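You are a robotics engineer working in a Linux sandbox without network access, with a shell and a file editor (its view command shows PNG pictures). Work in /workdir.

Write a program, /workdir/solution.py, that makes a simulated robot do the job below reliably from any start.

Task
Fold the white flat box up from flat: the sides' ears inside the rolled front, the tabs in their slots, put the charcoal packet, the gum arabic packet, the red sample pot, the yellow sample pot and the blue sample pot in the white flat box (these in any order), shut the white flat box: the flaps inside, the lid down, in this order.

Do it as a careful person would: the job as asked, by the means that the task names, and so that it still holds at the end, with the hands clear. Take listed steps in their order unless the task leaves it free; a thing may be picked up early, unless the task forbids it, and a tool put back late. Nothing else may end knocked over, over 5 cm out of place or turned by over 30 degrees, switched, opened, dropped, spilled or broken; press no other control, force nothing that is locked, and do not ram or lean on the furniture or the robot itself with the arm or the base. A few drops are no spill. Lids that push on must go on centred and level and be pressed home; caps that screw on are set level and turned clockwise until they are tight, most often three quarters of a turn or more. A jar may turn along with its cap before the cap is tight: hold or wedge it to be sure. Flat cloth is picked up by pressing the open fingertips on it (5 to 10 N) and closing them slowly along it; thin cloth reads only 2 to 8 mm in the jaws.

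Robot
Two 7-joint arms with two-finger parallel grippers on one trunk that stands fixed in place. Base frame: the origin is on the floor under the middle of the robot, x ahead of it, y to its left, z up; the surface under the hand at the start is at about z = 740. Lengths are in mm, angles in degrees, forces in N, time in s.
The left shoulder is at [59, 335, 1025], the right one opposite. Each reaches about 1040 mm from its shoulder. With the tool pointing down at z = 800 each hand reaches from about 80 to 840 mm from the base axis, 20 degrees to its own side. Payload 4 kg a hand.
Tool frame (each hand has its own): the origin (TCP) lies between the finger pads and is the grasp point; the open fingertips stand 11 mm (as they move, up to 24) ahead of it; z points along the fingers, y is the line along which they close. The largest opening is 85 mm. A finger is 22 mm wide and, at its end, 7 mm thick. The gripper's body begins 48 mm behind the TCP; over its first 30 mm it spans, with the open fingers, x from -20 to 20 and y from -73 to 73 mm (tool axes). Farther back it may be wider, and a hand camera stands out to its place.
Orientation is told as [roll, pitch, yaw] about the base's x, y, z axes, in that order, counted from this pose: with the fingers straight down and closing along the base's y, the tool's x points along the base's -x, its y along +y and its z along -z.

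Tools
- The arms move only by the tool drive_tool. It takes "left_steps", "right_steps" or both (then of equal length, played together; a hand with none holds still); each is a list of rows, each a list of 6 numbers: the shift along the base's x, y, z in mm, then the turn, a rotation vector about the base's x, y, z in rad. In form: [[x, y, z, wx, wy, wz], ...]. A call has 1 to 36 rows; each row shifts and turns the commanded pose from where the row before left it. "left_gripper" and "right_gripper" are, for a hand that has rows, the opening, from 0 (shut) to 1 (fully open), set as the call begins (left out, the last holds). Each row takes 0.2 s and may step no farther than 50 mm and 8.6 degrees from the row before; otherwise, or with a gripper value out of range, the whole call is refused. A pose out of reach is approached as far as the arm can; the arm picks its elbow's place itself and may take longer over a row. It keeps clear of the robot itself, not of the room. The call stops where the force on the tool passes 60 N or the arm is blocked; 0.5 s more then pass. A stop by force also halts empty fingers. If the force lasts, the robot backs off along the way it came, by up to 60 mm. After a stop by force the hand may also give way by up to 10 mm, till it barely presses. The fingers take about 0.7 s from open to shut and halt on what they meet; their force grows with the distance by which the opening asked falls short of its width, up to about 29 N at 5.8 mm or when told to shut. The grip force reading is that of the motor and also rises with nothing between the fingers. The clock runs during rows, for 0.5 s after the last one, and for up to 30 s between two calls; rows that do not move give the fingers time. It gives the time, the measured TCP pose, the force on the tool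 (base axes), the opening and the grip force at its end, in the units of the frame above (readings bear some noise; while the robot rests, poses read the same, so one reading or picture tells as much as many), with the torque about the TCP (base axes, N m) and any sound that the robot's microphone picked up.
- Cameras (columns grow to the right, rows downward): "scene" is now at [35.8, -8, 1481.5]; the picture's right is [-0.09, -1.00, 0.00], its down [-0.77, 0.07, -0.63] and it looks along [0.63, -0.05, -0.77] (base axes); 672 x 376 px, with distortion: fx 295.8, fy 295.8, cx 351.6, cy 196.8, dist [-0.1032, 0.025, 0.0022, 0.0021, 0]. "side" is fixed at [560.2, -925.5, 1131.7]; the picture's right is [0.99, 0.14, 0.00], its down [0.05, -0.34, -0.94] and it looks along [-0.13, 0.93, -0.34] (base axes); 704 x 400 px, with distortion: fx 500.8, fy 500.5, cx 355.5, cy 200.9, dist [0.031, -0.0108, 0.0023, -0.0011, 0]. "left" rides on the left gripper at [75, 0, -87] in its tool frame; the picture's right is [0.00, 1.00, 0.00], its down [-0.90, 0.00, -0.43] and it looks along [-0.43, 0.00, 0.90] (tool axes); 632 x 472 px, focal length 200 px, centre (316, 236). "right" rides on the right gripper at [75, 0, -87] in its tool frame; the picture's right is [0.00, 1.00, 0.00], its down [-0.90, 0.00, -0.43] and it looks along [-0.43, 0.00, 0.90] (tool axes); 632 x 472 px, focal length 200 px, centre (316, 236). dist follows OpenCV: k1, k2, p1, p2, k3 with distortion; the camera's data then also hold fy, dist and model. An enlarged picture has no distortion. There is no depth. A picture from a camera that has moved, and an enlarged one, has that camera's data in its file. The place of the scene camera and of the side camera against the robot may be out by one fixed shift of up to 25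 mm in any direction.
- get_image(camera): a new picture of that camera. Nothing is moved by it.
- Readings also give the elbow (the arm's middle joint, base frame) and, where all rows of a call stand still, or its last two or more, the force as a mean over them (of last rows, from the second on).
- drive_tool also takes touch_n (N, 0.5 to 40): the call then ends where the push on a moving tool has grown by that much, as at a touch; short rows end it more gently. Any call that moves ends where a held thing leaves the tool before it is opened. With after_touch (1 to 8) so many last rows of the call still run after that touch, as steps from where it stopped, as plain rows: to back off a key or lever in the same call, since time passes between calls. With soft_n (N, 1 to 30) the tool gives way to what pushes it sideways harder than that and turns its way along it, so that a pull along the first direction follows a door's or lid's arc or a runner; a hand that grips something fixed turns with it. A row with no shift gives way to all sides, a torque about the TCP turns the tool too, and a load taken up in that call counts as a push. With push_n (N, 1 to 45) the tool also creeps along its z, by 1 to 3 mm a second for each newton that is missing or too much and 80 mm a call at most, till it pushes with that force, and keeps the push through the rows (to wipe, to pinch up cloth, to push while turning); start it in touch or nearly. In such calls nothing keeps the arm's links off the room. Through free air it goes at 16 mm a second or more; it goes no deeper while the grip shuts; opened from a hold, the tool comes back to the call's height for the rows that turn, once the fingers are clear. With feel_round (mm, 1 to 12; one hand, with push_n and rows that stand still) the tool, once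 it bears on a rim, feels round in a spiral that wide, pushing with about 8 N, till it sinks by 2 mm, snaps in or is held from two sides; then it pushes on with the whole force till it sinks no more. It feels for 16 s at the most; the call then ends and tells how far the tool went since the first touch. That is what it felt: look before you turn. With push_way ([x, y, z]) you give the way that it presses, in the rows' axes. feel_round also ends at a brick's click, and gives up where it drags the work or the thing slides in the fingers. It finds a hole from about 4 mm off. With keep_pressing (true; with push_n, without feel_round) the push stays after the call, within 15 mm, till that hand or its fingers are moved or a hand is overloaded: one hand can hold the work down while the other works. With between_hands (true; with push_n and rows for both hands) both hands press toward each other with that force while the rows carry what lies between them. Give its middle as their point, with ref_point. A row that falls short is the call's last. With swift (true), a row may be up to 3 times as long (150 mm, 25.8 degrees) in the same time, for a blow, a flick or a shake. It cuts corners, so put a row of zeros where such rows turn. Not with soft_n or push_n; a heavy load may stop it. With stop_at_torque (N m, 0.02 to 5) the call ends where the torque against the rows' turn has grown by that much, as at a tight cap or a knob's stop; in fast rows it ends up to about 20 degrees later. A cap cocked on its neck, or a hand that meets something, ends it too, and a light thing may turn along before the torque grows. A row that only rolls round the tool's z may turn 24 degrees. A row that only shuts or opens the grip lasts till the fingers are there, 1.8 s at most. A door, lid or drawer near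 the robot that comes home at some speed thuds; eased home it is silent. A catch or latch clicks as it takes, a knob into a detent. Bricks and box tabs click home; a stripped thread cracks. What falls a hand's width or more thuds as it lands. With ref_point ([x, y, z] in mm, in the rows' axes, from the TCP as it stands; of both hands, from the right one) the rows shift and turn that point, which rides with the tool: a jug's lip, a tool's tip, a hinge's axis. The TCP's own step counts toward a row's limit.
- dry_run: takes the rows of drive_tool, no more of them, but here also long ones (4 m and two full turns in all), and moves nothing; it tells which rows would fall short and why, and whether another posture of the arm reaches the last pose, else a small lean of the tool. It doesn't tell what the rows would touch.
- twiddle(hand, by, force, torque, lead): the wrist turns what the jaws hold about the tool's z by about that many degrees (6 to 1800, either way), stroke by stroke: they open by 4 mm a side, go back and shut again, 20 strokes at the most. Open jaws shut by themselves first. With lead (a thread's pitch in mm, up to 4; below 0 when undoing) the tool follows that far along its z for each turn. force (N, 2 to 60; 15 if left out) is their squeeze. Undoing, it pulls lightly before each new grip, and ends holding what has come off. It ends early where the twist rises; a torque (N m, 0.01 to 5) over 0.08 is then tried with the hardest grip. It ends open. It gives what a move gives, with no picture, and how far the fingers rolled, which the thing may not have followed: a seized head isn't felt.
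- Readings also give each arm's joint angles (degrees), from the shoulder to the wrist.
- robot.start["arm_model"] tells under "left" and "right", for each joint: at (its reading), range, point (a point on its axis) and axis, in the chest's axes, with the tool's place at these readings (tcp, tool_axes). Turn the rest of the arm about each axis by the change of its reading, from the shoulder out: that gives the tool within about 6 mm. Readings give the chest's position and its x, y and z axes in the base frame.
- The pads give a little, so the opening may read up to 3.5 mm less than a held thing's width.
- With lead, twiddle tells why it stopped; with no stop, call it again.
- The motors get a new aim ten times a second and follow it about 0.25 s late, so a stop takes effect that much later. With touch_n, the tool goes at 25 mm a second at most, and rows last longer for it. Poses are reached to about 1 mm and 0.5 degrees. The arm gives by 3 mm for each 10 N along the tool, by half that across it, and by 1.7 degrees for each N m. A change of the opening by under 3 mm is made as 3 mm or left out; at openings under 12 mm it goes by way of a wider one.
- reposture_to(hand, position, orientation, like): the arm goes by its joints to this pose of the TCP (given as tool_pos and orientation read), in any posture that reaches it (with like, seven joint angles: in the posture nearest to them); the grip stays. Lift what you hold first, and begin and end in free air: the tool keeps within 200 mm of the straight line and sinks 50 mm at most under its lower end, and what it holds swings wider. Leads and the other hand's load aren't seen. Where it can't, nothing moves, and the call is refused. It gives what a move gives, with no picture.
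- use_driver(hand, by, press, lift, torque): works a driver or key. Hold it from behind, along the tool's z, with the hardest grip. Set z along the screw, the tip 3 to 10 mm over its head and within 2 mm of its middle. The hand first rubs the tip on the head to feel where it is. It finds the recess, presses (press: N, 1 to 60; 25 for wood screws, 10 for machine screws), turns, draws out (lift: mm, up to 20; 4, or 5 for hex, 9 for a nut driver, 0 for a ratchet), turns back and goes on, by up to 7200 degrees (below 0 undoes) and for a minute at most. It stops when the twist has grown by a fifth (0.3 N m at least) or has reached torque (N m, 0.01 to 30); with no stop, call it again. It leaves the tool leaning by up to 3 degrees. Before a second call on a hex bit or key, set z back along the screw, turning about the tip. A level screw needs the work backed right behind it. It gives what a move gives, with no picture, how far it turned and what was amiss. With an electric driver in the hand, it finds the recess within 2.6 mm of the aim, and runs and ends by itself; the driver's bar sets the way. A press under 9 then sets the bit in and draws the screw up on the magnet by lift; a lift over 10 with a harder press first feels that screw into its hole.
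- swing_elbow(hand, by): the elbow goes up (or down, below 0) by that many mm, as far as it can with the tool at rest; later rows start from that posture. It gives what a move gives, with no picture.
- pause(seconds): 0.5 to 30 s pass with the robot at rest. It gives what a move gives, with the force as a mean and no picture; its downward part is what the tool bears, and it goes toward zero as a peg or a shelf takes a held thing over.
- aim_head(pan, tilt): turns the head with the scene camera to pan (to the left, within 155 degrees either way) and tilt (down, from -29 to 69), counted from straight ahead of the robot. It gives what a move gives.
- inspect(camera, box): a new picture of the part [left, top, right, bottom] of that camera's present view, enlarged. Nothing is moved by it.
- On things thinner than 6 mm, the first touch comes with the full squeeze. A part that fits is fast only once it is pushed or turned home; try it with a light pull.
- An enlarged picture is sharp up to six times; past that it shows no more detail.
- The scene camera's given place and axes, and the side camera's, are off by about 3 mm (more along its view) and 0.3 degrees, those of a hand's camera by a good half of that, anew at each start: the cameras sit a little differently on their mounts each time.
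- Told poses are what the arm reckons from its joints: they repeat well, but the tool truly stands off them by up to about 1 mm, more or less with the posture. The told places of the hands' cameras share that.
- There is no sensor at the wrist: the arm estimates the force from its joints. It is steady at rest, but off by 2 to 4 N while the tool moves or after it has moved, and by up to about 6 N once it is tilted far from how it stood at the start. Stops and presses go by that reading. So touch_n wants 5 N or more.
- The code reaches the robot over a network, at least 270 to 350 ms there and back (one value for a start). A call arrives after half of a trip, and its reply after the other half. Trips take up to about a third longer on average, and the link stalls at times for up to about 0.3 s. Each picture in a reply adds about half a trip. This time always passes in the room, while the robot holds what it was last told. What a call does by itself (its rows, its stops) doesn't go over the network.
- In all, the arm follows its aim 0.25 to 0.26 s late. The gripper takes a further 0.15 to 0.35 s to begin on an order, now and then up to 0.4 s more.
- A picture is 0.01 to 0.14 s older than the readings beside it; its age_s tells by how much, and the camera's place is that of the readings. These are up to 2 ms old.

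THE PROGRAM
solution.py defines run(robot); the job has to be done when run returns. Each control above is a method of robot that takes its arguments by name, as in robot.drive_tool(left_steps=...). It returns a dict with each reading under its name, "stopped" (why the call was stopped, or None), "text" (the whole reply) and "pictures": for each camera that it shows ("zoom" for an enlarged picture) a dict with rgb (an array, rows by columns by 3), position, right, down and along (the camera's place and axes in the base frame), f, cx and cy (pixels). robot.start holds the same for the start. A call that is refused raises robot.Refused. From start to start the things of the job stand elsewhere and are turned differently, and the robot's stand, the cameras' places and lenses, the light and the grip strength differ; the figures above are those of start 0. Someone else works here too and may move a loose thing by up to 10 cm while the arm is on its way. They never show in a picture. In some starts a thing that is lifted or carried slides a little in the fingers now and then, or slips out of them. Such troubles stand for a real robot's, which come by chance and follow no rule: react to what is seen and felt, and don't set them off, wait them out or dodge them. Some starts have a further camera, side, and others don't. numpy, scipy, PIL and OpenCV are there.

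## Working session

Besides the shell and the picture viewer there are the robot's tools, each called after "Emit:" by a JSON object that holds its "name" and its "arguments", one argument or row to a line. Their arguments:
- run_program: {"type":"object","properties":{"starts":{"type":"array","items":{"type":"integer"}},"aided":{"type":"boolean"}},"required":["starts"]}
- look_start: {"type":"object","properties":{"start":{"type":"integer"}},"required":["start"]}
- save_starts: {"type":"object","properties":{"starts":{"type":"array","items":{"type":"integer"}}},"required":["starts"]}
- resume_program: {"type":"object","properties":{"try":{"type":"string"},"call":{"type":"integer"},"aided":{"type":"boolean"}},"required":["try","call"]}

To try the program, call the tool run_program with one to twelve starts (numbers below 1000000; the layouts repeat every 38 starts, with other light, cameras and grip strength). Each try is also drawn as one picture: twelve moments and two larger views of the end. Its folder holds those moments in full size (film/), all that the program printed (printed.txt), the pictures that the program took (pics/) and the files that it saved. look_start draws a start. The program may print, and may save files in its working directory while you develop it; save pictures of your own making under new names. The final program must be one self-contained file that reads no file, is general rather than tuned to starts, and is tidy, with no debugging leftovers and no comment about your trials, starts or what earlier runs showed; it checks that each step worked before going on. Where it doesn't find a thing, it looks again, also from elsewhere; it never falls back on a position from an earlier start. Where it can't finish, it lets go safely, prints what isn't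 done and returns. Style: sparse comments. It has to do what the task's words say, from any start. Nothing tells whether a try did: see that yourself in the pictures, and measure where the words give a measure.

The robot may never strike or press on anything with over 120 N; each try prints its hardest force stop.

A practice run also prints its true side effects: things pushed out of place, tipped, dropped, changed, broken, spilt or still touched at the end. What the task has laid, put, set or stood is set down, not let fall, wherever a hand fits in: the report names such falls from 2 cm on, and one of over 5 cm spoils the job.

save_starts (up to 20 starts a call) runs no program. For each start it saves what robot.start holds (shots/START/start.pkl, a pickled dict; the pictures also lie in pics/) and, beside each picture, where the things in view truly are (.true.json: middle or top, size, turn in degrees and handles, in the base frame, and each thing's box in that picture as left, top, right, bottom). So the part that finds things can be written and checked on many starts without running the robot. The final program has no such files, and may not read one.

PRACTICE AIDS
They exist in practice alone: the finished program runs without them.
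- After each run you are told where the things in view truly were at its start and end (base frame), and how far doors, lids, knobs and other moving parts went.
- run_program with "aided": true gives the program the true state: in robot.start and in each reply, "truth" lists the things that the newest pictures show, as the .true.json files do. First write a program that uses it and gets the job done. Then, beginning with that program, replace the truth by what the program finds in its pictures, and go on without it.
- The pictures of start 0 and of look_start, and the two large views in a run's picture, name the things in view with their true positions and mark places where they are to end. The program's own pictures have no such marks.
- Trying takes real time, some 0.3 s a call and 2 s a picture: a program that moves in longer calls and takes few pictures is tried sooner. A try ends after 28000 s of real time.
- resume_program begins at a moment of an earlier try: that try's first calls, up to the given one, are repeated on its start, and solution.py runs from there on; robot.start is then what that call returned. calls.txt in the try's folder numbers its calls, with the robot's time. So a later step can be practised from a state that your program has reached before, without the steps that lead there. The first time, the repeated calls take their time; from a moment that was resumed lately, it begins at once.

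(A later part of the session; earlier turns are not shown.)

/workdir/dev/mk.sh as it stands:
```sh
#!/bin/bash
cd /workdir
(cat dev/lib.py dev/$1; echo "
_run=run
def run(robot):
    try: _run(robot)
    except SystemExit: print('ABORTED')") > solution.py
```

```bash
cd /workdir; cat src/d_sight.py src/e_plan.py src/z_dev.py src/mk.sh
```

```text
class Sight:
    """Takes pictures and reads the box, the table and the goods from them."""

    DOUBT = {'scene': vec(15, 15, 15, 0.3, 0.3, 0.3), 'left': vec(2, 2, 2, 0.2, 0.2, 0.2),
             'right': vec(2, 2, 2, 0.2, 0.2, 0.2)}

    def __init__(self, arms):
        self.arms = arms
        self.errors = {camera: np.zeros(6) for camera in self.DOUBT}
        self.table = (0.0, 2000.0)
        self.wide = {}

    def view(self, camera, middle=None, half=None):
        """A new picture; enlarged on the part round a point, if one is given."""
        if middle is None or camera not in self.wide:
            picture = self.arms.call('get_image', camera=camera)['pictures'][camera]
            self.wide[camera] = View(camera, picture, self.arms.balls(camera), self.errors[camera])
            if middle is None:
                return self.wide[camera]
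        wide = self.wide[camera]
        uv = wide.pixels(middle + np.array([(x * half[0], y * half[1], z) for x in (-1, 1) for y in (-1, 1) for z in (0, 60)]))
        frame = np.clip([uv.min(0), uv.max(0)], 0, wide.rgb.shape[1::-1]).astype(int)
        picture = self.arms.call('inspect', camera=camera, box=frame.ravel().tolist())['pictures']['zoom']
        return View(camera, picture, self.arms.balls(camera), self.errors[camera])

    def views_of(self, box, hands):
        middle = box.point(0, -65)
        views = [self.view('scene', middle, (230, 330))] + [self.view(hand) for hand in hands]
        for view in views:
            view.spread(Map(middle, (290, 380)))
        return views

    def fit(self, views, box):
        """Fits the box's place and its raised creases to the edges; also gives the share of edges that agree."""
        views = [view for view in views if view.learn_colours(box)]
        if not views:
            return box, 0.0
        loose = [name for name, angle in box.angles.items() if angle]
        expected = np.r_[box.place, [box.angles[name] for name in loose]]
        doubt = np.r_[20, 20, 5, np.full(len(loose), 2.0)]

        def shaped(values):
            return Box(*values[:3], dict(zip(loose, values[3:])))

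        def misses(values):
            placed = shaped(values).placements()
            return np.concatenate([found.misses(placed, found.view.error) for found in edges])

        values = expected
        for search, scale in ((12, 3.0), (4, 1.0)):
            edges = [view.edges(shaped(values), search) for view in views]
            values = least_squares(lambda v: np.r_[softened(misses(v) / scale), softened((v - expected) / doubt / 3) * 3],
                                   values, ftol=1e-4, max_nfev=12).x
        fitted = shaped(values)
        agreeing = np.vstack([found.normals for found in edges])[np.abs(misses(values)) < 2]
        sought = np.vstack([found.sought for found in edges])
        weights = [((normals @ fitted.axes[:2, :2]) ** 2).sum(0) for normals in (agreeing, sought)]
        return fitted, (weights[0] / (weights[1] + 4)).min()

    def locate(self, views, box):
        found, share = self.fit(views, box)
        if share < 0.6:
            elsewhere, other_share = self.fit(views, views[0].match(box, range(-40, 41, 4)))
            if other_share > share + 0.1:
                return elsewhere, other_share
        return found, share

    def angle(self, views, box, crease, angles):
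        """The angle of a crease that the silhouettes bear out; where they leave it open, the one expected."""
        views = [(view, view.evidence(self.table)) for view in views if view.learn_colours(box)]
        angles = np.r_[box.angles.get(crease, 0.0), angles]
        scores = np.array([sum((evidence * view.silhouette(box.bent({crease: angle}), view.grid)).sum()
                               for view, evidence in views) for angle in angles])
        return angles[np.argmax(scores - np.minimum(4 * np.abs(angles - angles[0]), 80))]

    def calibrate(self, looks):
        """Finds how each camera sits on its mount, from looks at the flat blank with the hands turned two ways."""
        places, edges = [], []
        for views, guess in looks:
            for view in views:
                box = view.match(guess, range(-4, 5, 2))
                if view.learn_colours(box):
                    found = view.edges(self.fit([view], box)[0], 8)
                    if len(found.rays) > max(50, 0.6 * len(found.sought)):
                        edges.append((len(places), found))
            places.append(guess.place)
        if {found.view.camera for _, found in edges} != set(self.DOUBT):
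            raise Failed('the flat box is not seen by all cameras')
        doubt = np.concatenate(list(self.DOUBT.values()))

        def split(values):
            return dict(zip(self.DOUBT, values[:18].reshape(3, 6))), values[18:].reshape(-1, 3)

        def misses(values, weigh):
            errors, places = split(values)
            placed = [Box(*place).placements() for place in places]
            data = np.concatenate([found.misses(placed[k], errors[found.view.camera]) for k, found in edges])
            return np.r_[weigh(data) / 2.5, values[:18] / doubt]

        values = np.r_[np.zeros(18), np.ravel(places)]
        for weigh in (np.positive, softened):
            values = least_squares(misses, values, args=(weigh,), ftol=1e-5, max_nfev=20).x
        self.errors, places = split(values)
        self.wide.clear()
        return Box(*places[-1])

    def find_table(self, view, box):
        """The x of the table's near and far edges."""
        grid = Map(box.origin, (400, 450))
        rgb = view.colours(grid.points)
        clear = view.shows(grid.points) & (grid.grown(view.silhouette(box, grid), 10) == 0)
        warmth = np.array([np.median(row[keep, :2].sum(1) - 2 * row[keep, 2]) if keep.sum() > 40 else 0.0
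                           for row, keep in zip(rgb, clear)])
        middle = len(warmth) // 2
        off = np.r_[True, warmth[1:-1] < 0.7 * np.median(warmth[middle - 50:middle + 50]), True]
        ends = np.flatnonzero(off[:middle])[-1], middle + np.flatnonzero(off[middle:])[0]
        self.table = tuple(grid.corner[0] + grid.cell * np.array(ends))


# What a step needs of the box's place: where each wrist goes, and where fingers come down on the table.
Need = namedtuple('Need', 'left right spots')
NEEDS = {
    'front': Need([(150, 28, 315), (125, 100, 335), (0, 290, 300), (70, 190, 330)], [(0, -55, 275)],
                  [(153, 28), (70, 196)]),
    'back ears': Need([(0, 73, 350)], [(125, -90, 340)], []),
    'far wing': Need([(0, -20, 280)], [(138, -222, 315)], [(141, -222), (0, -175)]),
    'near wing': Need([(0, -20, 280)], [], [(-141, -222), (0, -175)]),
    'flap': Need([(0, -20, 280)], [(25, -325, 315)], [(25, -326), (0, -175)]),
    'packing': Need([(55, 25, 430)], [(44, -32, 420), (-25, 26, 420)], [(0, -290)]),
}


class Room:
    """Tells where on the table the box can stand for a step."""

    def __init__(self, table, obstacles):
        self.table = table
        self.obstacles = obstacles

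    @staticmethod
    def carried(places, points):
        c, s = cosd(places[:, 2:]), sind(places[:, 2:])
        x, y = np.asarray(points, float)[:, :2].T
        return np.stack([places[:, :1] + c * x - s * y, places[:, 1:2] + s * x + c * y], -1)

    def clearance(self, xy):
        gaps = []
        for frame, size in self.obstacles:
            out = np.abs((xy - frame.origin[:2]) @ frame.axes[:2, :2]) - np.array(size) / 2
            gaps.append(np.linalg.norm(np.maximum(out, 0), axis=-1) + np.minimum(out.max(-1), 0))
        return np.min(gaps, 0)

    def on_table(self, xy):
        return np.minimum(xy[..., 0] - self.table[0], self.table[1] - xy[..., 0]).min(-1)

    @staticmethod
    def footprint(box):
        placed = Box(0, 0, 0, box.angles).placements()
        points = np.vstack([np.c_[flat, np.zeros(len(flat))] @ placed[name][0].T + placed[name][1]
                            for name, (*_, outline) in PANELS.items() for flat in [dense(outline, 25)[0]]])
        return points[(np.abs(points[:, 0]) > 80) | (points[:, 1] > 60) | (points[:, 1] < -260)]

    def slack(self, places, step):
        """By how many mm these places meet a step's needs."""
        need = NEEDS[step]
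        slacks = [self.on_table(self.carried(places, PANELS['floor'][3])) + 15, 2 * (30 - np.abs(places[:, 2]))]
        for hand, wrists in zip(HANDS, need):
            if wrists:
                level = np.linalg.norm(self.carried(places, wrists) - SHOULDER[hand][:2], axis=-1)
                slacks.append(REACH - np.hypot(level, TABLE + np.array(wrists)[:, 2] - SHOULDER[hand][2]).max(-1))
        if need.spots:
            spots = self.carried(places, need.spots)
            slacks += [self.clearance(spots).min(-1) - 16, self.on_table(spots) - 14]
        return np.min(slacks, 0)

    def better_place(self, box, steps):
        """None if the box stands well for the first step; else a place for it and for as many of the rest as can be."""
        here = box.place[None]
        if self.slack(here, steps[0])[0] >= 0:
            return None
        places = here + np.mgrid[-160:121:8, -120:161:8, -45:46:5].reshape(3, -1).T
        first = self.slack(places, steps[0])
        keep = np.argsort(-first)[:max(500, (first > 0).sum())]
        places, first = places[keep], first[keep]
        merit = 4 * np.minimum(first, 10) - 0.04 * np.linalg.norm(places - here, axis=1) - 0.15 * np.abs(places[:, 2])
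        for k, step in enumerate(steps[1:]):
            merit += 0.9 ** k * np.interp(self.slack(places, step), (-60, -1, 5, 12), (-16, -10, 0, 1))
        footprint = self.footprint(box)
        wanted = np.minimum(np.linspace(self.clearance(self.carried(here, footprint)).min() - 2, 30, 9), 4)
        for k in np.argsort(-merit)[:600]:
            if first[k] > self.slack(here, steps[0])[0] + 4 and (
                    self.clearance(self.carried(np.linspace(box.place, places[k], 9), footprint)).min(-1) >= wanted).all():
                return places[k]
        return None


# ---------------- development wrapper ----------------
import pickle as _pk, time as _time, traceback as _tb
_T = {}; _FRESH = set(); _N = [0]; _LOG = []
_NAMES = {'front': 'front wall', 'top': 'wall top', 'inner': 'inner wall', 'back': 'back wall', 'lid': 'lid', 'flap': 'lid flap'}
for _a, _b in (('near', 'right'), ('far', 'left')):
    _NAMES.update({_a + ' side': _b + ' side', _a + ' wing': _b + ' lid wing', _a + ' front ear': _b + ' front ear', _a + ' back ear': _b + ' back ear'})
def _short(k): return k if ' ' not in k else k[0].upper() + ''.join(w[0] for w in k.split()[1:])
def _f(v, n=0): return '(' + ' '.join('%.*f' % (n, x) for x in v) + ')'
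_call = Arms.call
def _call2(self, control, **a):
    r = _call(self, control, **a); _N[0] += 1
    for t in r.get('truth') or []:
        k = t['name'].replace('white flat box ', '')
        if k == 'sample pot': continue
        _T[k] = t; _FRESH.add(k)
    if r.get('truth'): _T['pots'] = [t for t in r['truth'] if t['name'] == 'sample pot']
    for l in r.get('text', '').split('\n'):
        if any(k in l for k in ('reach', 'short', 'heard', 'clear')): print('   !', _N[0], l[:150])
    if r.get('stopped') and 'left the tool' not in r['stopped']: print('   stop', _N[0], r['stopped'][:110])
    if VERBOSE and control == 'drive_tool':
        print('     #%d' % _N[0], *['%s e%s F%s w%.1f' % (h[0], _f(self.measured(h)[0] - self.aim[h][0]), _f(self.force(h)), self.width(h)) for h in HANDS if h + '_steps' in a],
              ' '.join('%s=%.0f' % (_short(k), _T[v]['now']) for k, v in _NAMES.items() if v in [t['name'].replace('white flat box ', '') for t in r.get('truth') or []] and abs(_T[v]['now']) > .9))
    return r
Arms.call = _call2
def _truth():
    if 'white flat box' not in _T: return None
    b = _T['white flat box']
    return Box(*b['centre'][:2], b['yaw'] % 360 - 180, {k: _T[v]['now'] for k, v in _NAMES.items() if v in _T and abs(_T[v]['now']) > .9})
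_vo = Sight.views_of
def _vo2(self, box, hands):
    vs = _vo(self, box, hands); t = _truth()
    _LOG.append(dict(n=_N[0], place=box.place, angles=dict(box.angles), truth=t and (t.place, t.angles), table=self.table,
                     views=[(v.camera, {k: x for k, x in v.picture.items() if k != 'rgb'}, v.balls, v.error) for v in vs]))
    return vs
Sight.views_of = _vo2
_loc = Sight.locate
def _loc2(self, views, box):
    t0 = _time.process_time(); b, s = _loc(self, views, box); t = _truth()
    e = b.place - t.place if t else np.zeros(3)
    if VERBOSE or s < .6 or np.abs(e).max() > 2.5: print('   look', _N[0], _f(b.place, 1), 'err', _f(e, 1), 'share %.2f' % s, '%.1fs' % (_time.process_time() - t0))
    return b, s
Sight.locate = _loc2
_cr = Job.crease
def _cr2(self, name, *a, **k):
    r = _cr(self, name, *a, **k); t = _truth()
    print('   %s %.0f' % (name, r), '(true %.0f)' % t.angles.get(name, 0) if t else '')
    return r
Job.crease = _cr2
_pry = Job.pry
def _pry2(self, *a):
    n = _N[0]; r = _pry(self, *a); print('   pry off %.1f tries %d' % (r, (_N[0] - n) // 5)); return r
Job.pry = _pry2
_sg = Job.sight_good
def _sg2(self, name):
    r = _sg(self, name); p = self.goods[name].place
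    ts = [_T[name]] if name in _T else _T.get('pots', [])
    t = min(ts, key=lambda t: np.linalg.norm(p[:2] - t['centre'][:2])) if ts else None
    print('   sight', name, r, _f(p, 1), t and 'err ' + _f(p[:2] - t['centre'][:2], 1) + ' yaw %s foot %s' % (t['yaw'], t['foot_top_z'][0] - 740))
    return r
Job.sight_good = _sg2
def _state(j): return dict(place=j.box.place.tolist(), angles={k: float(v) for k, v in j.box.angles.items()}, errors={k: v.tolist() for k, v in j.sight.errors.items()}, table=[float(x) for x in j.sight.table],
                           boards=[(f.place.tolist(), s) for f, s in j.boards], goods={k: f.place.tolist() for k, f in j.goods.items()}, holder=j.holder)
_STATES = {}
def _mark(j, what):
    t = _truth(); A = j.arms.now
    _STATES[_N[0]] = (what, _state(j))
    print('[%d t%.0f] %s' % (_N[0], A['clock'], what), _f(j.box.place), (' '.join('%s=%.0f' % (_short(k), v) for k, v in t.angles.items()) if t and VERBOSE else ''),
          *(['j7', _f([A[h + '_joint angles'][6] for h in HANDS]), 'elb', _f(A['left_elbow']), _f(A['right_elbow'])] if VERBOSE else []))
_ins = Job.insist
_SKIP = [0]
def _ins2(self, what, attempt, *a):
    if what != 'shift the box' or VERBOSE: _mark(self, what)
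    def logged(*a):
        r = attempt(*a)
        if not r: print('   FAILED ATTEMPT', what)
        return r
    return _ins(self, what, logged, *a)
Job.insist = _ins2
_sb = Job.shut_box
def _sb2(self): _mark(self, 'shut'); return _sb(self)
Job.shut_box = _sb2
def restore(robot, s, n):
    j = Job(robot); _N[0] = n
    j.box = Box(*s['place'], s['angles']); j.sight.errors = {k: np.array(v) for k, v in s['errors'].items()}; j.sight.table = s['table']
    j.boards = [(Frame(*p), z) for p, z in s['boards']]; j.goods = {k: Frame(*p) for k, p in s['goods'].items()}; j.holder = s['holder']
    return j
_run = run
def run(robot):
    try:
        (experiment if 'experiment' in globals() else _run)(robot)
    except Exception:
        print(_tb.format_exc()[-1500:])
    _pk.dump((_LOG, _STATES), open('log.pkl', 'wb'))
#!/bin/bash
# mk.sh clean | mk.sh dev VERBOSE [experiment.py]
cd /workdir/src
cat a_base.py b_see.py c_arms.py d_sight.py e_plan.py f_job.py > /workdir/solution.py
if [ "$1" = dev ]; then echo "VERBOSE=$2" >> /workdir/solution.py; cat z_dev.py $3 >> /workdir/solution.py; fi
python3 -m py_compile /workdir/solution.py && wc -l /workdir/solution.py
```

```bash
cd /workdir; sed -n 1,300p src/f_job.py
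```

```text
HOLDING = {'left': rx(-30) @ rz(180), 'right': rx(30) @ rz(-90)}
SIDES = {'near': -1, 'far': 1}
LATCHED = {'front': 90, 'top': 82, 'inner': 98, 'near side': 89, 'far side': 89,
           'near front ear': 90, 'far front ear': 90}


def loaded(hand, pose, force):
    """The pose to ask for so that the yielding arm presses down at this one with that force."""
    place, axes = pose
    outward = (place - SHOULDER[hand]) * (1, 1, 0)
    return place - force * (0.5 * UP + 0.2 * outward / np.linalg.norm(outward)), axes


def outer_finger(attitude, out):
    """Which finger (+1 or -1 along the tool's y) stands farther along a direction."""
    return np.sign((attitude @ DOWNWARD)[:, 1] @ out)


def on_lid(back, lid, along, off=0.0):
    """Y and z of a point on the lid, or off it toward its inner side, at these crease angles."""
    def way(angle):
        return vec(-cosd(angle), sind(angle))
    return vec(-76.5, CARD / 2) + 51 * way(back) + along * way(back + lid) + off * way(back + lid + 90)


class Job:

    def __init__(self, robot):
        self.arms = Arms(robot)
        self.sight = Sight(self.arms)
        self.box = None
        self.boards = []
        self.goods = {}
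        self.holder = None
        self.carrier = None

    def insist(self, what, attempt, *arguments):
        """Makes up to three attempts at a step, each of which checks its own result."""
        for _ in range(3):
            try:
                if attempt(*arguments):
                    return
            except (Blocked, Slipped) as trouble:
                print(f'{what}: {trouble}')
                self.let_go()
        raise Failed(f'could not {what}')

    def let_go(self):
        """Sets down what is carried, eases the grips and lifts both hands."""
        arms = self.arms
        self.holder = None
        for hand in HANDS:
            arms.sync(hand)
            if hand == self.carrier:
                self.carrier = None
                arms.go(hand, arms.raised(hand, -150), touch_n=6)
            arms.grip(hand, max(arms.width(hand) + 8, 20))
            arms.go(hand, arms.raised(hand, max(TABLE + 140 - arms.aim[hand][0][2], 10)), step=20)

    # Looking

    def stand_back(self, hand):
        side = 1 if hand == 'left' else -1
        self.arms.go(hand, self.arms.raised(hand, max(TABLE + 230 - self.arms.aim[hand][0][2], 1)), step=45)
        self.arms.repose(hand, (vec(560, side * 260, TABLE + 290), self.arms.aim[hand][1]))

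    def look(self, *hands):
        """Finds the box anew; gives the views."""
        for attempt in range(3):
            views = self.sight.views_of(self.box, HANDS if attempt else hands)
            box, share = self.sight.locate(views, self.box)
            if share > 0.4:
                self.box = box
                return views
            for hand in HANDS:
                if attempt and hand != self.holder:
                    self.stand_back(hand)
        raise Failed('the box is not where it can be seen')

    def has_moved(self):
        before = self.box
        self.look()
        return np.abs((self.box.place - before.place) * (1, 1, 2)).max() > 9

    def crease(self, name, expected, *hands, lowest=0):
        """Looks at a crease that has just been worked; gives its angle."""
        self.box = self.box.bent({name: expected})
        views = self.look(*hands)
        angle = self.sight.angle(views, self.box, name, np.arange(lowest, 111, 4.0))
        self.box = self.box.bent({name: angle})
        return angle

    def survey(self):
        arms, sight = self.arms, self.sight
        arms.call('aim_head', pan=0, tilt=54)
        looks = []
        for yaw, x, z in ((0, 570, 300), (180, 590, 280)):
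            for hand, side in zip(HANDS, (1, -1)):
                arms.repose(hand, (vec(x, side * 180, TABLE + z), rz(yaw) @ DOWNWARD))
            arms.both(arms.aim['left'], arms.aim['right'], grips=(0, 0), wait=3)
            wide = sight.view('scene')
            wide.spread(Map((600, 0), (380, 600)))
            box = wide.match(Box(600, 0, 0), range(-60, 61, 4))
            looks.append((sight.views_of(box, HANDS), box))
        self.box = sight.calibrate(looks)
        sight.find_table(sight.view('scene'), self.box)
        self.find_goods(GOODS)
        for hand in HANDS:
            places = np.array([self.goods[name].place for name, good in GOODS.items() if good.hand == hand])
            along = np.linalg.svd(places[:, :2] - places[:, :2].mean(0))[2][0]
            self.boards.append((Frame(*places[:, :2].mean(0), np.degrees(np.arctan2(*along[::-1]))), BOARD_SIZE[hand]))

    def find_goods(self, names):
        """Finds these things anywhere on the table, from the head and, where need be, from the hands."""
        missing = set(names)
        for attempt in range(3):
            for hand, side in zip(HANDS, (1, -1)):
                sought = [name for name in missing if GOODS[name].hand == hand]
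                if not sought:
                    continue
                middle = vec(np.mean(self.sight.table), self.box.origin[1] + (310 if side > 0 else -390), TABLE)
                if attempt:
                    self.stand_back(hand)
                if attempt == 2:
                    self.arms.repose(hand, (middle + (-20, 0, 260), rz(180) @ DOWNWARD))
                view = self.sight.view(hand if attempt == 2 else 'scene', middle, (260, 280))
                for name in sought:
                    found = view.label(GOODS[name], middle, 330, BOARD)
                    if found:
                        self.goods[name] = Frame(*found[0][:2], found[1])
                        missing.remove(name)
        if missing:
            raise Failed('not found: ' + ', '.join(sorted(missing)))

    # Holding and shifting the box

    def hold(self, hand, x, y, preload=(0, 0)):
        """Pins the card to the table with a closed, leaning hand, drawn against the push that is to come."""
        arms, attitude = self.arms, HOLDING[hand]
        z = 3 + 10 * abs(attitude[2, 0])
        self.release()
        for _ in range(3):
            arms.go(hand, self.box.pose(x, y, 85, attitude), 0, step=45)
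            if self.has_moved():
                continue
            arms.go(hand, self.box.pose(x, y, z + 4, attitude))
            arms.sync(hand)
            arms.go(hand, loaded(hand, self.box.pose(x, y, z + 3, attitude), 36), step=6)
            self.holder = hand
            for shift in {(0, 0): 0, tuple(preload): 0}:
                place, axes = arms.aim[hand]
                arms.go(hand, (place + self.box.axes @ vec(*shift, 0), axes), wait=2,
                        push_n=36, push_way=[0, 0, -1], keep_pressing=True)
            if not self.has_moved():
                return
            self.release()
        raise Failed('the box does not stay in its place')

    def release(self):
        if self.holder:
            hand, self.holder = self.holder, None
            place, axes = self.arms.aim[hand]
            self.arms.go(hand, [(place + UP * 25, axes), (place + UP * 85, axes),
                                (place + UP * 40 - axes[:, 2] * 110, axes)])
            self.arms.sync(hand)

    def pinch(self, x, y, attitude, thickness):
        """Takes a standing wall in the left hand."""
        arms = self.arms
        arms.go('left', self.box.pose(x, y, 85, attitude, 40), 40, step=45)
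        self.look()
        arms.go('left', [self.box.pose(x, y, z, attitude, 40) for z in (70, 22)])
        arms.go('left', self.box.pose(x, y, 22, attitude, thickness), 0, wait=2)
        return abs(arms.width('left') - thickness) < 2.5

    def unpinch(self):
        self.arms.grip('left', 34)
        self.arms.go('left', self.arms.raised('left', 70))

    def make_room(self, steps):
        """Slides the box, by a standing wall, to where the hands can do the next steps."""
        grasp = (-89, 20, rz(270), CARD) if steps[0] == 'front' else (0, 73, rz(180), 9.7)
        room = Room(self.sight.table, self.boards + [(self.goods[name], GOODS[name].size[:2]) for name in self.goods])
        if room.better_place(self.box, steps) is None:
            return True
        self.release()
        self.arms.go('right', (self.box.point(0, -220, 150), self.arms.aim['right'][1]), step=45)
        if not self.pinch(*grasp):
            self.unpinch()
            return False
        place = room.better_place(self.box, steps)
        if place is not None:
            way = [Frame(*between).pose(*grasp[:2], 22, *grasp[2:]) for between in np.linspace(self.box.place, place, 5)]
            self.arms.go('left', way[1:], step=14, swing=3, wait=1)
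            self.box = Box(*place, self.box.angles)
        self.unpinch()
        return not self.has_moved()

    # Folding

    def pry(self, hand, at, out, length, force, top):
        """Lifts a flat panel by pushing on its edge; gives how far the edge lies from where it was seen."""
        arms = self.arms
        inward = -self.box.axes @ out
        pushing = dict(push_way=inward.tolist(), push_n=force)
        for _ in range(3):
            arms.go(hand, at(length + 9, 8))
            arms.sync(hand)
            arms.go(hand, at(length + 6, -1.5), step=5)
            arms.go(hand, at(length - 7, -1.5), step=4.5, wait=2, **pushing)
            place, axes = arms.aim[hand]
            offset = (at(length, 0)[0] - place) @ inward
            arms.go(hand, [(place + inward * (length - np.sqrt(length ** 2 - z ** 2)) + UP * (z + 2), axes)
                           for z in np.arange(0, length * top, 2.2)], **pushing)
            bearing = -arms.force(hand) @ inward
            arms.go(hand, at(length + 10, arms.aim[hand][0][2] - at(length, 0)[0][2]), step=12)
            arms.sync(hand)
            if bearing > 5:
                return offset
            pushing['push_n'] += 2
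        return 0.0

    def fold(self, hand, name, along, length, yaw, to, radius, press=0, width=60, force=14, top=0.64):
        """Swings a panel over with the outer finger; with press, flat down, so that it stays upright afterwards."""
        arms = self.arms
        out = vec(*PANELS[name][2], 0)
        crease = vec(*PANELS[name][1], 0) + along * np.abs(out[[1, 0, 2]])
        attitude = lean(out, 5.5) @ rz(yaw)

        def at(r, z):
            return self.box.pose(*crease + out * r + UP * z, attitude, width, outer_finger(attitude, out))

        def arc(angle):
            return at(radius * cosd(angle) - 1.6 * sind(angle), 1.4 + radius * sind(angle) + 1.1 * cosd(angle))

        arms.go(hand, at(length + 10, 85), width, step=45)
        if self.box.angles.get(name, 0) < 15:
            crease += out * self.pry(hand, at, out, length, force, top)
        way = [at(length + 8, 2), at(length - 5, 2)]
        way += [at(length * cosd(a) - 7, length * sind(a) - 5) for a in (15, 25, 35, 45)]
        way += [at(length * cosd(60) - 5, length * sind(60) - 10), at(length * cosd(75) - 3, radius)]
        way += [arc(a) for a in np.linspace(90, to, int((to - 90) / 15) + 2)]
        if press:
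            way += [loaded(hand, arc(a), f) for a, f in ((145, 15), (155, 20), (161, press))]
        arms.go(hand, way, step=10, wait=2)
        way = [arc(a) for a in np.arange(to + (15 if press else -20), 85, -25)]
        arms.go(hand, way + [at(6 if press else 24, radius + 8), at(8 if press else 30, length + 35)], step=20)

    def raise_side(self, side):
        sx = SIDES[side]
        self.arms.repose('left', self.box.pose(sx * 110, 130, 120, rz(270)))
        self.hold('right', 0, -48, (5 * sx, 0))
        self.fold('left', side + ' side', 28, 51.3, 270, 132, 38, press=27)
        self.box = self.box.bent({side + ' front ear': -35, side + ' back ear': -35})
        if self.crease(side + ' side', 82, 'left') > 72:
            return True
        self.box = self.box.bent({side + ' front ear': 0, side + ' back ear': 0})
        return False

    def tuck_ear(self, hand, side, end):
        """Sweeps an ear in with one finger and squeezes it against its side, so that it stays square."""
        arms, sx, sy = self.arms, SIDES[side], 1 if end == 'front' else -1
        attitude = rz(-90 * sy)
        finger = -outer_finger(attitude, vec(sx, 0, 0))

        def at(x, y, z=22, width=34):
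            return self.box.pose(sx * x, sy * y, z, attitude, width, finger)

        def arc(angle, z=22):
            normal = vec(cosd(angle), sind(angle))
            x, y = vec(97, 73.2) + 36 * vec(-sind(angle), cosd(angle)) + (np.abs(normal) @ (8, 11) + 1.4) * normal
            return at(x, y, z)

        arms.go(hand, arc(-70, 85), 34, step=45)
        arms.go(hand, arc(-70))
        arms.go(hand, [arc(a) for a in range(-50, 71, 20)] + [at(68, 40)], step=16)
        arms.go(hand, at(71, 40, width=20), 20, wait=2)
        arms.go(hand, [at(70, 60, width=20), at(69, 100, width=20), at(69, 100, 85, 20)], step=20)
        return self.crease(f'{side} {end} ear', 86, hand, lowest=-60) > 64

    def tuck_front_ear(self, side):
        if not self.holder:
            self.hold('right', 0, -48)
        return self.tuck_ear('left', side, 'front')

    def tuck_back_ear(self, side):
        if abs(self.arms.width('left') - 9.7) > 2.5 and not self.pinch(0, 73, rz(180), 9.7):
            self.unpinch()
            return False
        self.look()
        return self.tuck_ear('right', side, 'back')

    def crease_top(self):
        """Bends the front's outer part up beforehand, so that it leads into the box when the front is raised."""
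        arms, out = self.arms, vec(0, 1, 0)
        self.release()
        arms.repose('left', self.box.pose(70, 220, 110, rz(180)))
        if self.box.angles.get('top', 0) < 25:
```

```bash
cd /workdir; sed -n 300,570p src/f_job.py
```

```text
        if self.box.angles.get('top', 0) < 25:
            self.hold('right', -12, 100, (0, 3))
            self.fold('left', 'top', 70, 55.4, 180, 90, 38, width=48, force=12, top=0.7)
            self.box = self.box.bent({'top': 35})
        arms.go('left', self.box.pose(20, 210, 90, lean(out, 20) @ rz(180)), 0)
        self.hold('right', 0, -36)

        def at(y, z, slant):
            return self.box.pose(0, y, z, lean(out, slant) @ rz(180))

        def arc(angle, slant, gap=8):
            return at(128.5 + 40 * cosd(angle) + gap * sind(angle), 2.5 + 40 * sind(angle) - 1.4 * cosd(angle), slant)

        arms.go('left', [at(205, 50, 20), at(190, 22, 20)])
        arms.go('left', [at(165, 24, 20), arc(80, 20), arc(100, 20), arc(120, 16), arc(134, 12)], step=14, wait=1)
        arms.go('left', [arc(110, 10, 11), arc(75, 10, 15), at(165, 80, 10)], step=20)
        return self.crease('top', 66, 'left') > 54

    def roll_front(self):
        """Raises the front and squeezes its inner wall down over the ears till the tabs click into their slots."""
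        arms, out, length = self.arms, vec(0, 1, 0), 52.5
        if not self.holder:
            self.hold('right', 0, -36)

        def at(y, z, slant, width=85, finger=-1):
            return self.box.pose(0, y, z, lean(out, slant) @ rz(180), width, finger)

        def arc(angle, r, slant, width=85):
            return at(76.5 + r * cosd(angle) - sind(angle), 1.4 + r * sind(angle) - 1.4 * cosd(angle), slant, width)

        if self.box.angles.get('front', 0) < 14:
            arms.go('left', at(138, 75, 4, 54, 0), 54, wait=1)
            arms.go('left', at(131.5, 30, 4, 54, 0))
            arms.go('left', at(131.5, 27, 4, 0, 0), 0, wait=3)
            way = [at(79 + length * cosd(a) + 27 * sind(slant), length * sind(a) + 27 * cosd(slant), slant, 0, 0)
                   for a in (10, 20, 30, 42) for slant in [4 - 0.45 * a]]
            arms.go('left', way, step=8)
            arms.go('left', [arms.aim['left'], at(128, 52, 8, 85, 0)], 85, step=8)
        else:
            arms.go('left', [at(170, 130, 8), at(165, 60, 20)], 85)
        way = [at(148, 25, 25), at(140, 6, 25), at(124, 6, 25)]
        way += [at(68.5 + length * cosd(a), length * sind(a) - 6, slant) for a, slant in ((20, 25), (33, 30), (45, 38))]
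        arms.go('left', way, step=12)
        arms.go('left', [arc(60, 43, 45), arc(76, 41, 52), arc(88, 38, 52)], step=10)
        for angle, r, slant, width in ((88, 38, 48, 42), (88, 38, 25, 38), (88, 34, 8, 32), (89, 28, 0, 26),
                                       (90, 18, 0, 26), (90, 10, 0, 26), (90, 8, 0, 20), (90, 8, 0, 14), (90, 8, 0, 0)):
            arms.go('left', arc(angle, r, slant, width), width, step=6, swing=4, wait=1 if width else 3)
        squeezed = arms.width('left') < 12
        arms.grip('left', 34, wait=3)
        arms.go('left', at(73, 110, 0, 34, 0))
        self.box = self.box.bent(LATCHED)
        if self.crease('front', 90, 'left') > 80 and squeezed:
            return True
        self.box = self.box.bent({'top': 66, 'inner': 32})
        return False

    def bend_lid_part(self, name, to, least):
        """Folds a wing or the flap of the lid up; one that is pressed flat stays upright."""
        out = PANELS[name][2]
        along, length, yaw = (25, 42.4, 180) if name == 'flap' else (-222, 43.5, 90)
        press = 16 if to > 120 else 0
        self.arms.go('left', self.box.pose(0, -60, 120, HOLDING['left']), 0, step=45)
        self.arms.repose('right', self.box.pose(100 * out[0], -250 + 70 * out[1], 120, rz(yaw)))
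        self.hold('left', 0, -175, (5 * out[0], 5 * out[1]))
        self.fold('right', name, along, length, yaw, to, 32, press)
        self.release()
        return self.crease(name, 92 if press else 50, 'right') > least

    def fold_box(self):
        arms, steps = self.arms, list(NEEDS)
        arms.repose('right', self.box.pose(0, -110, 130, HOLDING['right']))
        self.insist('raise the near side', self.raise_side, 'near')
        self.insist('shift the box', self.make_room, steps[:1])
        self.insist('raise the far side', self.raise_side, 'far')
        for side in ('far', 'near'):
            self.insist(f'turn the {side} front ear in', self.tuck_front_ear, side)
        self.insist('bend the top of the front', self.crease_top)
        self.insist('roll the front and click its tabs home', self.roll_front)
        self.release()
        self.insist('shift the box', self.make_room, steps[1:])
        arms.repose('right', self.box.pose(40, -200, 130, rz(90)))
        for side in ('far', 'near'):
            self.insist(f'turn the {side} back ear in', self.tuck_back_ear, side)
        self.unpinch()
        for name, to, least in (('far wing', 132, 82), ('near wing', 98, 36), ('flap', 132, 78)):
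            self.insist('shift the box', self.make_room, steps[steps.index(name):])
            self.insist(f"fold the lid's {name} up", self.bend_lid_part, name, to, least)
        self.insist('shift the box', self.make_room, steps[-1:])

    # Packing

    def grasp_attitude(self, name):
        """Across a packet; on a pot, where the fingers keep farthest from its neighbours. Leaning where far out."""
        good, thing = GOODS[name], self.goods[name]
        outward = (thing.origin - SHOULDER[good.hand]) * (1, 1, 0)
        distance = np.linalg.norm(outward)
        slant = np.degrees(np.arcsin(np.clip((distance - 685) / WRIST, 0, 0.45)))
        if good.hand == 'right':
            return (thing.place[2] - 70) % 180 + 70, slant
        bearing = 180 + np.degrees(np.arctan2(outward[1], outward[0]))
        others = [(other, GOODS[key].size[:2]) for key, other in self.goods.items() if key != name]
        room = Room(self.sight.table, others + [(self.box, (184, 158))])

        def merit(yaw):
            fingers = thing.origin[:2] + np.outer((-40, 40), (-sind(yaw), cosd(yaw)))
            return min(room.clearance(fingers).min(), 22) - abs(yaw - bearing) * (0.02 + 0.05 * slant)

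        return max(bearing + np.arange(-80, 81, 10), key=merit), slant

    def sight_good(self, name):
        """Measures a thing under the hand with two cameras; gives the height of its foot, or None if it has gone."""
        good, thing = GOODS[name], self.goods[name]
        close = self.sight.view(good.hand)
        found = close.label(good, thing.origin, 80, BOARD)
        if not found:
            return None
        far = self.sight.view('scene', thing.origin, (110, 110))
        second = far.label(good, thing.origin, 80, BOARD)

        def at_foot(view, point, foot):
            return view.eye + (point - view.eye) * (TABLE + foot + good.size[2] - view.eye[2]) / (point[2] - view.eye[2])

        if second:
            foot = min((0.0, BOARD), key=lambda z: np.linalg.norm(at_foot(close, found[0], z) - at_foot(far, second[0], z)))
        else:
            foot = BOARD if Room(self.sight.table, self.boards).clearance(found[0][:2]) < 0 else 0.0
        self.goods[name] = Frame(*at_foot(close, found[0], foot)[:2], found[1])
        return foot

    def pick(self, name):
        """Lifts a thing; gives the hand's attitude to it, or None if it was not got."""
        arms, good = self.arms, GOODS[name]
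        hand, width = good.hand, good.size[1]
        for _ in range(4):
            before = self.goods[name]
            yaw, slant = self.grasp_attitude(name)
            attitude = lean((SHOULDER[hand] - before.origin) * (1, 1, 0) / np.linalg.norm((SHOULDER[hand] - before.origin)[:2]),
                            slant) @ rz(yaw)
            arms.go(hand, Frame(*before.place[:2], 0).pose(0, 0, 100, attitude, width), width + 22, step=45, wait=1)
            foot = self.sight_good(name)
            if foot is None:
                self.find_goods([name])
            elif np.linalg.norm(self.goods[name].origin - before.origin) < 15:
                break
        else:
            raise Failed(f'the {name} is not seen from close by')
        attitude = attitude @ rz(self.grasp_attitude(name)[0] - yaw)
        thing = Frame(*self.goods[name].place[:2], 0)
        arms.sync(hand)
        arms.go(hand, [thing.pose(0, 0, z, attitude, width) for z in (60, foot + good.pinch)], step=20)
        arms.grip(hand, 0, wait=3)
        if abs(arms.width(hand) - width) > 3.5:
            arms.grip(hand, width + 22)
            arms.go(hand, arms.raised(hand, 90))
            return None
        self.carrier = hand
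        return ry(-np.degrees(np.arcsin(attitude[2, 0])))

    def pack(self, name):
        arms, good = self.arms, GOODS[name]
        hand, width, (x, y, yaw) = good.hand, good.size[1], good.slot
        self.look()
        pitch = self.pick(name)
        if pitch is None:
            return False
        if hand == 'right' and yaw + self.box.place[2] < 70:
            yaw += 180

        def over(z):
            return self.box.pose(x, y, z + good.pinch, rz(yaw) @ pitch, width)

        try:
            arms.go(hand, arms.raised(hand, 68), step=20, carrying=True)
            arms.go(hand, over(76), step=35, wait=1, carrying=True)
            arms.sync(hand)
            arms.go(hand, over(16), step=15, carrying=True)
            arms.go(hand, over(2), step=5, wait=1, touch_n=8, carrying=True)
        except Slipped:
            self.carrier = None
            raise
        self.carrier = None
        arms.grip(hand, width + 5)
        arms.go(hand, over(95), step=20)
        self.goods[name] = Frame(*self.box.point(x, y)[:2], self.box.place[2] + yaw)
        found = self.sight.view(hand).label(good, self.goods[name].origin, 80, CARD)
        return bool(found) and np.linalg.norm(found[0][:2] - self.goods[name].origin[:2]) < 12

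    def pack_all(self):
        arms = self.arms
        arms.repose('left', self.box.pose(0, 280, 150, rz(180)))
        self.find_goods(GOODS)
        for hand in reversed(HANDS):
            for name, good in GOODS.items():
                if good.hand == hand:
                    self.insist(f'put the {name} in the box', self.pack, name)
            arms.repose(hand, self.box.pose(20, 180 if hand == 'left' else -280, 150, rz(270 if hand == 'left' else 180)))

    # Shutting

    def lift_lid(self):
        """Raises the lid's end by its flap, so that a finger can get under it."""
        arms = self.arms

        def by_flap(back, lid, slant):
            y, z = on_lid(back, lid, 143.1) + 17 * vec(sind(slant), cosd(slant))
            return self.box.pose(20, y, z, rx(-slant) @ rz(180))

        arms.go('right', [self.box.pose(20, -270, z, rz(180), 40) for z in (80, 20)], 40)
        arms.go('right', by_flap(0, 0, 0), 0, wait=2)
        arms.go('right', [by_flap(8, 4, 5), by_flap(20, 8, 12), by_flap(34, 11, 22), by_flap(47, 13, 32)], step=14)
        place, axes = arms.aim['right']
        arms.go('right', [(place, axes)] * 3 + [(place - axes[:, 2] * 30 + UP * 10, axes)], 85)
        self.box = self.box.bent({'flap': 77})

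    def shut_lid(self):
        """The left hand pins the front and funnels the flap in; the right one swings the lid and tucks the near wing."""
        arms, funnel = self.arms, rx(-15) @ rz(270)
        self.look()
        box = self.box
        arms.go('left', [box.pose(0, 75, z, funnel) for z in (80, 58)], 0)
        arms.go('left', loaded('left', box.pose(0, 75, 54.6, funnel), 26), step=5, wait=1)
        self.lift_lid()

        def push(back, lid, slant, along=120):
            y, z = on_lid(back, lid, along, -1.4 - 11 * abs(cosd(back + lid + slant - 90)))
            return box.pose(0, y, z, rx(slant) @ rz(-90))

        def span(lid, tilt, x, along=105):
            attitude = rx(40) @ ry(-tilt) @ rz(-90)
            y, z = on_lid(90, lid, along, -1.4 - 11 * abs(cosd(lid + 40)))
            return box.pose(x, y, z, attitude, 85, outer_finger(attitude, vec(1, 0, 0)))

        under = rx(50) @ rz(-90)
        arms.go('right', [box.pose(0, -330, 200, rx(20) @ rz(-130)), box.pose(0, -300, 50, under)], 0)
        arms.go('right', [box.pose(0, -290, 15, under), box.pose(0, -255, 15, under), push(25, 0, 50, 130),
                          push(42, 3, 50, 130), push(60, 6, 45, 125), push(78, 12, 40), push(88, 22, 40, 110),
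                          push(90, 33, 40, 105)], step=16)
        arms.go('right', [span(33, 0, 0), span(33, 0, -10), span(33, 0, -48), span(33, 19, -48)], 85, step=10)
        arms.go('right', span(33, 19, 1), step=6)
        arms.go('right', [span(44, 19, 1), span(56, 19, 1)], step=5)
        arms.go('right', [span(56, 19, -15), span(56, -8, -15), span(56, -8, 42), span(56, 0, 42)], step=10)
        arms.go('right', [span(lid, 0, 42, 95) for lid in (66, 74, 80)], step=6)
        arms.go('left', [box.pose(0, 80, 75, funnel), box.pose(0, 220, 130, funnel)])
        arms.go('right', [span(lid, 0, 42, 95) for lid in (88, 96)], step=5, wait=1)
        arms.go('right', arms.raised('right', 100), step=15)
        arms.go('right', box.pose(0, -220, 200, rx(20) @ rz(-90)))
        self.box = self.box.bent({'back': 90, 'flap': 91, 'near wing': 89, 'far wing': 90})
        return self.crease('lid', 90, 'right') > 84

    def shut_box(self):
        if not self.shut_lid():
            raise Failed('the lid does not stay down')


def run(robot):
    job = Job(robot)
    stages = [('find the things', job.survey), ('fold the box', job.fold_box),
              ('pack the box', job.pack_all), ('shut the box', job.shut_box)]
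    for k, (_, stage) in enumerate(stages):
        try:
            stage()
        except Failed as trouble:
            print(f'Stopped: {trouble}. Not done:', ', '.join(name for name, _ in stages[k:]))
            try:
                job.let_go()
            except Failed as further:
                print(f'The hands could not be cleared: {further}')
            return
    print('The box is folded, packed and shut.')
```

```bash
cd /workdir; grep -n "def roll\|def latch\|def front" -A42 dev/lib.py | head -120; grep -n "roll the front" -A28 runs/044_start30/printed.txt | cut -c1-190 | head -60
```

```text
99:[109 t234] roll the front and click its tabs home (587 151 2) front=1 top=60 inner=1 Ns=81 Nfe=83 Nbe=-32 Fs=82 Ffe=86 Fbe=-34 j7 (-13 62) elb (331 460 1320) (436 -273 1205)
100-     #110 l e(0 1 1) F(0 1 0) w54.3 front=1 top=60 inner=1 Ns=81 Nfe=83 Nbe=-32 Fs=82 Ffe=86
101-     #111 l e(0 0 0) F(1 0 2) w54.3 front=1 top=60 inner=1 Ns=81 Nfe=83 Nbe=-32 Fs=82 Ffe=86
102-     #112 l e(-0 -1 1) F(1 -4 0) w3.2 top=79 inner=6 Ns=81 Nfe=83 Nbe=-32 Fs=82 Ffe=86
103-     #113 l e(0 -0 -3) F(2 -3 -6) w2.7 front=38 top=62 inner=4 Ns=81 Nfe=83 Nbe=-32 Fs=82 Ffe=86
104-     #114 l e(-0 0 0) F(1 -2 0) w84.8 front=17 top=61 inner=2 Ns=81 Nfe=83 Nbe=-32 Fs=82 Ffe=86
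105-     #115 l e(-0 1 0) F(0 2 -2) w85.3 front=47 top=61 inner=1 Ns=81 Nfe=83 Nbe=-32 Fs=82 Ffe=86
106-     #116 l e(0 3 2) F(-1 5 1) w85.3 front=87 top=58 inner=1 Ns=81 Nfe=94 Nbe=-32 Fs=82 Ffe=93
107-     #117 l e(0 1 1) F(-0 1 1) w42.4 front=89 top=57 inner=1 Ns=82 Nfe=96 Nbe=-32 Fs=82 Ffe=96
108-     #118 l e(-1 2 1) F(0 2 5) w36.7 front=91 top=78 inner=9 Ns=87 Nfe=99 Nbe=-32 Fs=87 Ffe=99
109-     #119 l e(-0 0 3) F(2 2 1) w32.7 front=91 top=98 inner=13 Ns=91 Nfe=93 Nbe=-32 Fs=91 Ffe=93
110-     #120 l e(0 0 2) F(-0 2 5) w32.7 front=91 top=98 inner=14 Ns=91 Nfe=93 Nbe=-32 Fs=91 Ffe=93
111-     #121 l e(1 1 2) F(-1 4 7) w26.7 front=91 top=98 inner=40 Ns=91 Nfe=92 Nbe=-32 Fs=91 Ffe=92
112-     #122 l e(2 2 4) F(-2 2 1) w25.7 front=90 top=99 inner=51 Ns=91 Nfe=92 Nbe=-32 Fs=91 Ffe=92
113-     #123 l e(2 3 4) F(-1 4 6) w25.7 front=90 top=99 inner=51 Ns=91 Nfe=91 Nbe=-32 Fs=91 Ffe=91
114-     #124 l e(2 3 4) F(1 6 8) w25.1 front=90 top=99 inner=57 Ns=91 Nfe=91 Nbe=-32 Fs=91 Ffe=91
115-     #125 l e(2 0 5) F(1 3 8) w24.3 front=90 top=98 inner=59 Ns=91 Nfe=90 Nbe=-32 Fs=91 Ffe=90
116-     #126 l e(2 -1 5) F(2 0 9) w23.2 front=89 top=97 inner=62 Ns=91 Nfe=90 Nbe=-32 Fs=91 Ffe=90
117-     #127 l e(2 -8 6) F(3 -8 7) w22.7 front=89 top=96 inner=63 Ns=91 Nfe=90 Nbe=-32 Fs=91 Ffe=90
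118-     #128 l e(3 -9 6) F(2 -2 -0) w34.3 front=89 top=97 inner=54 Ns=91 Nfe=90 Nbe=-32 Fs=91 Ffe=90
119-     #129 l e(-0 1 1) F(1 0 0) w34.0 front=52 top=62 inner=35 Ns=81 Nfe=87 Nbe=-32 Fs=82 Fbe=-34
120-   look 131 (587.7 151.5 2.1) err (-0.3 0.5 0.1) share 0.30 0.3s
121-   look 134 (587.6 151.5 2.1) err (-0.4 0.5 0.1) share 0.29 0.3s
122-     #135 l e(-0 0 1) F(1 -0 0) w34.0 front=52 inner=35 Ns=81 Nfe=87 Nbe=-32 Fs=82 Ffe=86 Fbe=-34
123-   look 139 (588.3 151.6 2.0) err (0.3 0.6 0.0) share 0.33 0.3s
124-     #140 l e(-0 -1 -0) F(0 1 0) w34.0 front=52 inner=35 Ns=81 Nfe=87 Nbe=-32 Fs=82 Ffe=86 Fbe=-34
125-Stopped: the box is not where it can be seen. Not done: fold the box, pack the box, shut the box
126-     #142 l e(-0 -0 -0) F(2 1 -1) w42.1 front=52 inner=35 Ns=81 Nfe=87 Nbe=-32 Fs=82 Ffe=86 Fbe=-34
127-     #143 l e(-1 -1 0) F(0 -2 0) w42.1 front=52 inner=35 Ns=81 Nfe=87 Nbe=-32 Fs=82 Ffe=86 Fbe=-34
```

```bash
cd /workdir; head -c 5000 runs/033_start36/printed.txt; echo; sed -n 105,128p runs/044_start30/calls.txt | cut -c1-200
```

```text
state (550 44 741) -5 0 top=99 inner=57 front=90 Ffe=92 Nfe=92 Nside=92 Fside=92 Nbe=-33
  j (50 55 49 86 -45 60 15) (3 54 -28 96 -17 21 84) elb (289 70 1264) (399 -320 1274)
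[ 1.14859857 76.48579538 30.13907887] [ 1.14880571 59.48582128 30.10940901]
r18 w26 z17 t 157.6 l: e(1 1 -1) F(2 3 6) w27.6 |  (550 44 741) -5 0 top=99 inner=52 front=90 Ffe=91 Nfe=91 Nside=92 Fside=92 Nbe=-33
r10 w26 z10 t 159.4 l: e(-0 1 -1) F(2 4 7) w27.6 |  (550 44 741) -5 0 top=99 inner=57 front=90 Ffe=91 Nfe=91 Nside=92 Fside=92 Nbe=-33
r8 w20 z9 t 161.6 l: e(0 -0 -0) F(1 5 10) w24.8 |  (550 44 741) -5 0 top=96 inner=63 front=89 Ffe=90 Nfe=90 Nside=91 Fside=91 Nbe=-33
r8 w14 z9 t 164.1 l: e(-0 -1 0) F(1 3 10) w19.6 |  (550 44 741) -5 0 top=81 inner=85 front=89 Ffe=90 Nfe=90 Nside=89 Fside=89 Nbe=-33
r8 w0 z10 t 165.8 l: e(0 2 0) F(-2 7 10) w9.2 |  (550 43 741) -5 0 top=72 inner=108 front=90 Ffe=90 Nfe=90 Nside=88 Fside=88 Nbe=-33
ng with: 36
right_moment: [-0.51, 0.33, 0.26]
right_grip_width: 0.0
right_finger_force: 29.8
right_joint angles: [2.7, 54.1, -27.4, 95.7, -17.1, 21.3, 83.5]
right_elbow: [399.1, -320.0, 1274.0]
left joints allow a turn about the tool's z of: [240.0, -200.0]
chest position: [-1.0, 0.1, 1024.8]
chest axes: [[1.0, 0.0, 0.0009], [0.0, 1.0, -0.0001], [-0.0009, 0.0001, 1.0]]
head pan, tilt: [-7.3, 53.4]
   ! heard: click, click
state (550 43 741) -5 0 top=81 inner=98 front=90 Ffe=90 Nfe=90 Nside=89 Fside=89 Nbe=-33
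  j (51 49 51 83 -40 67 11) (3 54 -27 96 -17 21 84) elb (270 85 1295) (399 -320 1274)

105 228.7 s drive_tool
106 231.4 s drive_tool
107 233.7 s drive_tool
108 234.1 s inspect
109 234.7 s get_image
110 236.6 s drive_tool
111 237.9 s drive_tool
112 240.6 s drive_tool
113 243.0 s drive_tool
114 246.9 s drive_tool
115 250.3 s drive_tool
116 252.0 s drive_tool
117 253.9 s drive_tool
118 256.2 s drive_tool
119 259.6 s drive_tool
120 260.6 s drive_tool
121 262.8 s drive_tool
122 264.6 s drive_tool
123 265.7 s drive_tool
124 267.2 s drive_tool
125 268.5 s drive_tool
126 270.3 s drive_tool
127 272.1 s drive_tool
128 275.1 s drive_tool
```

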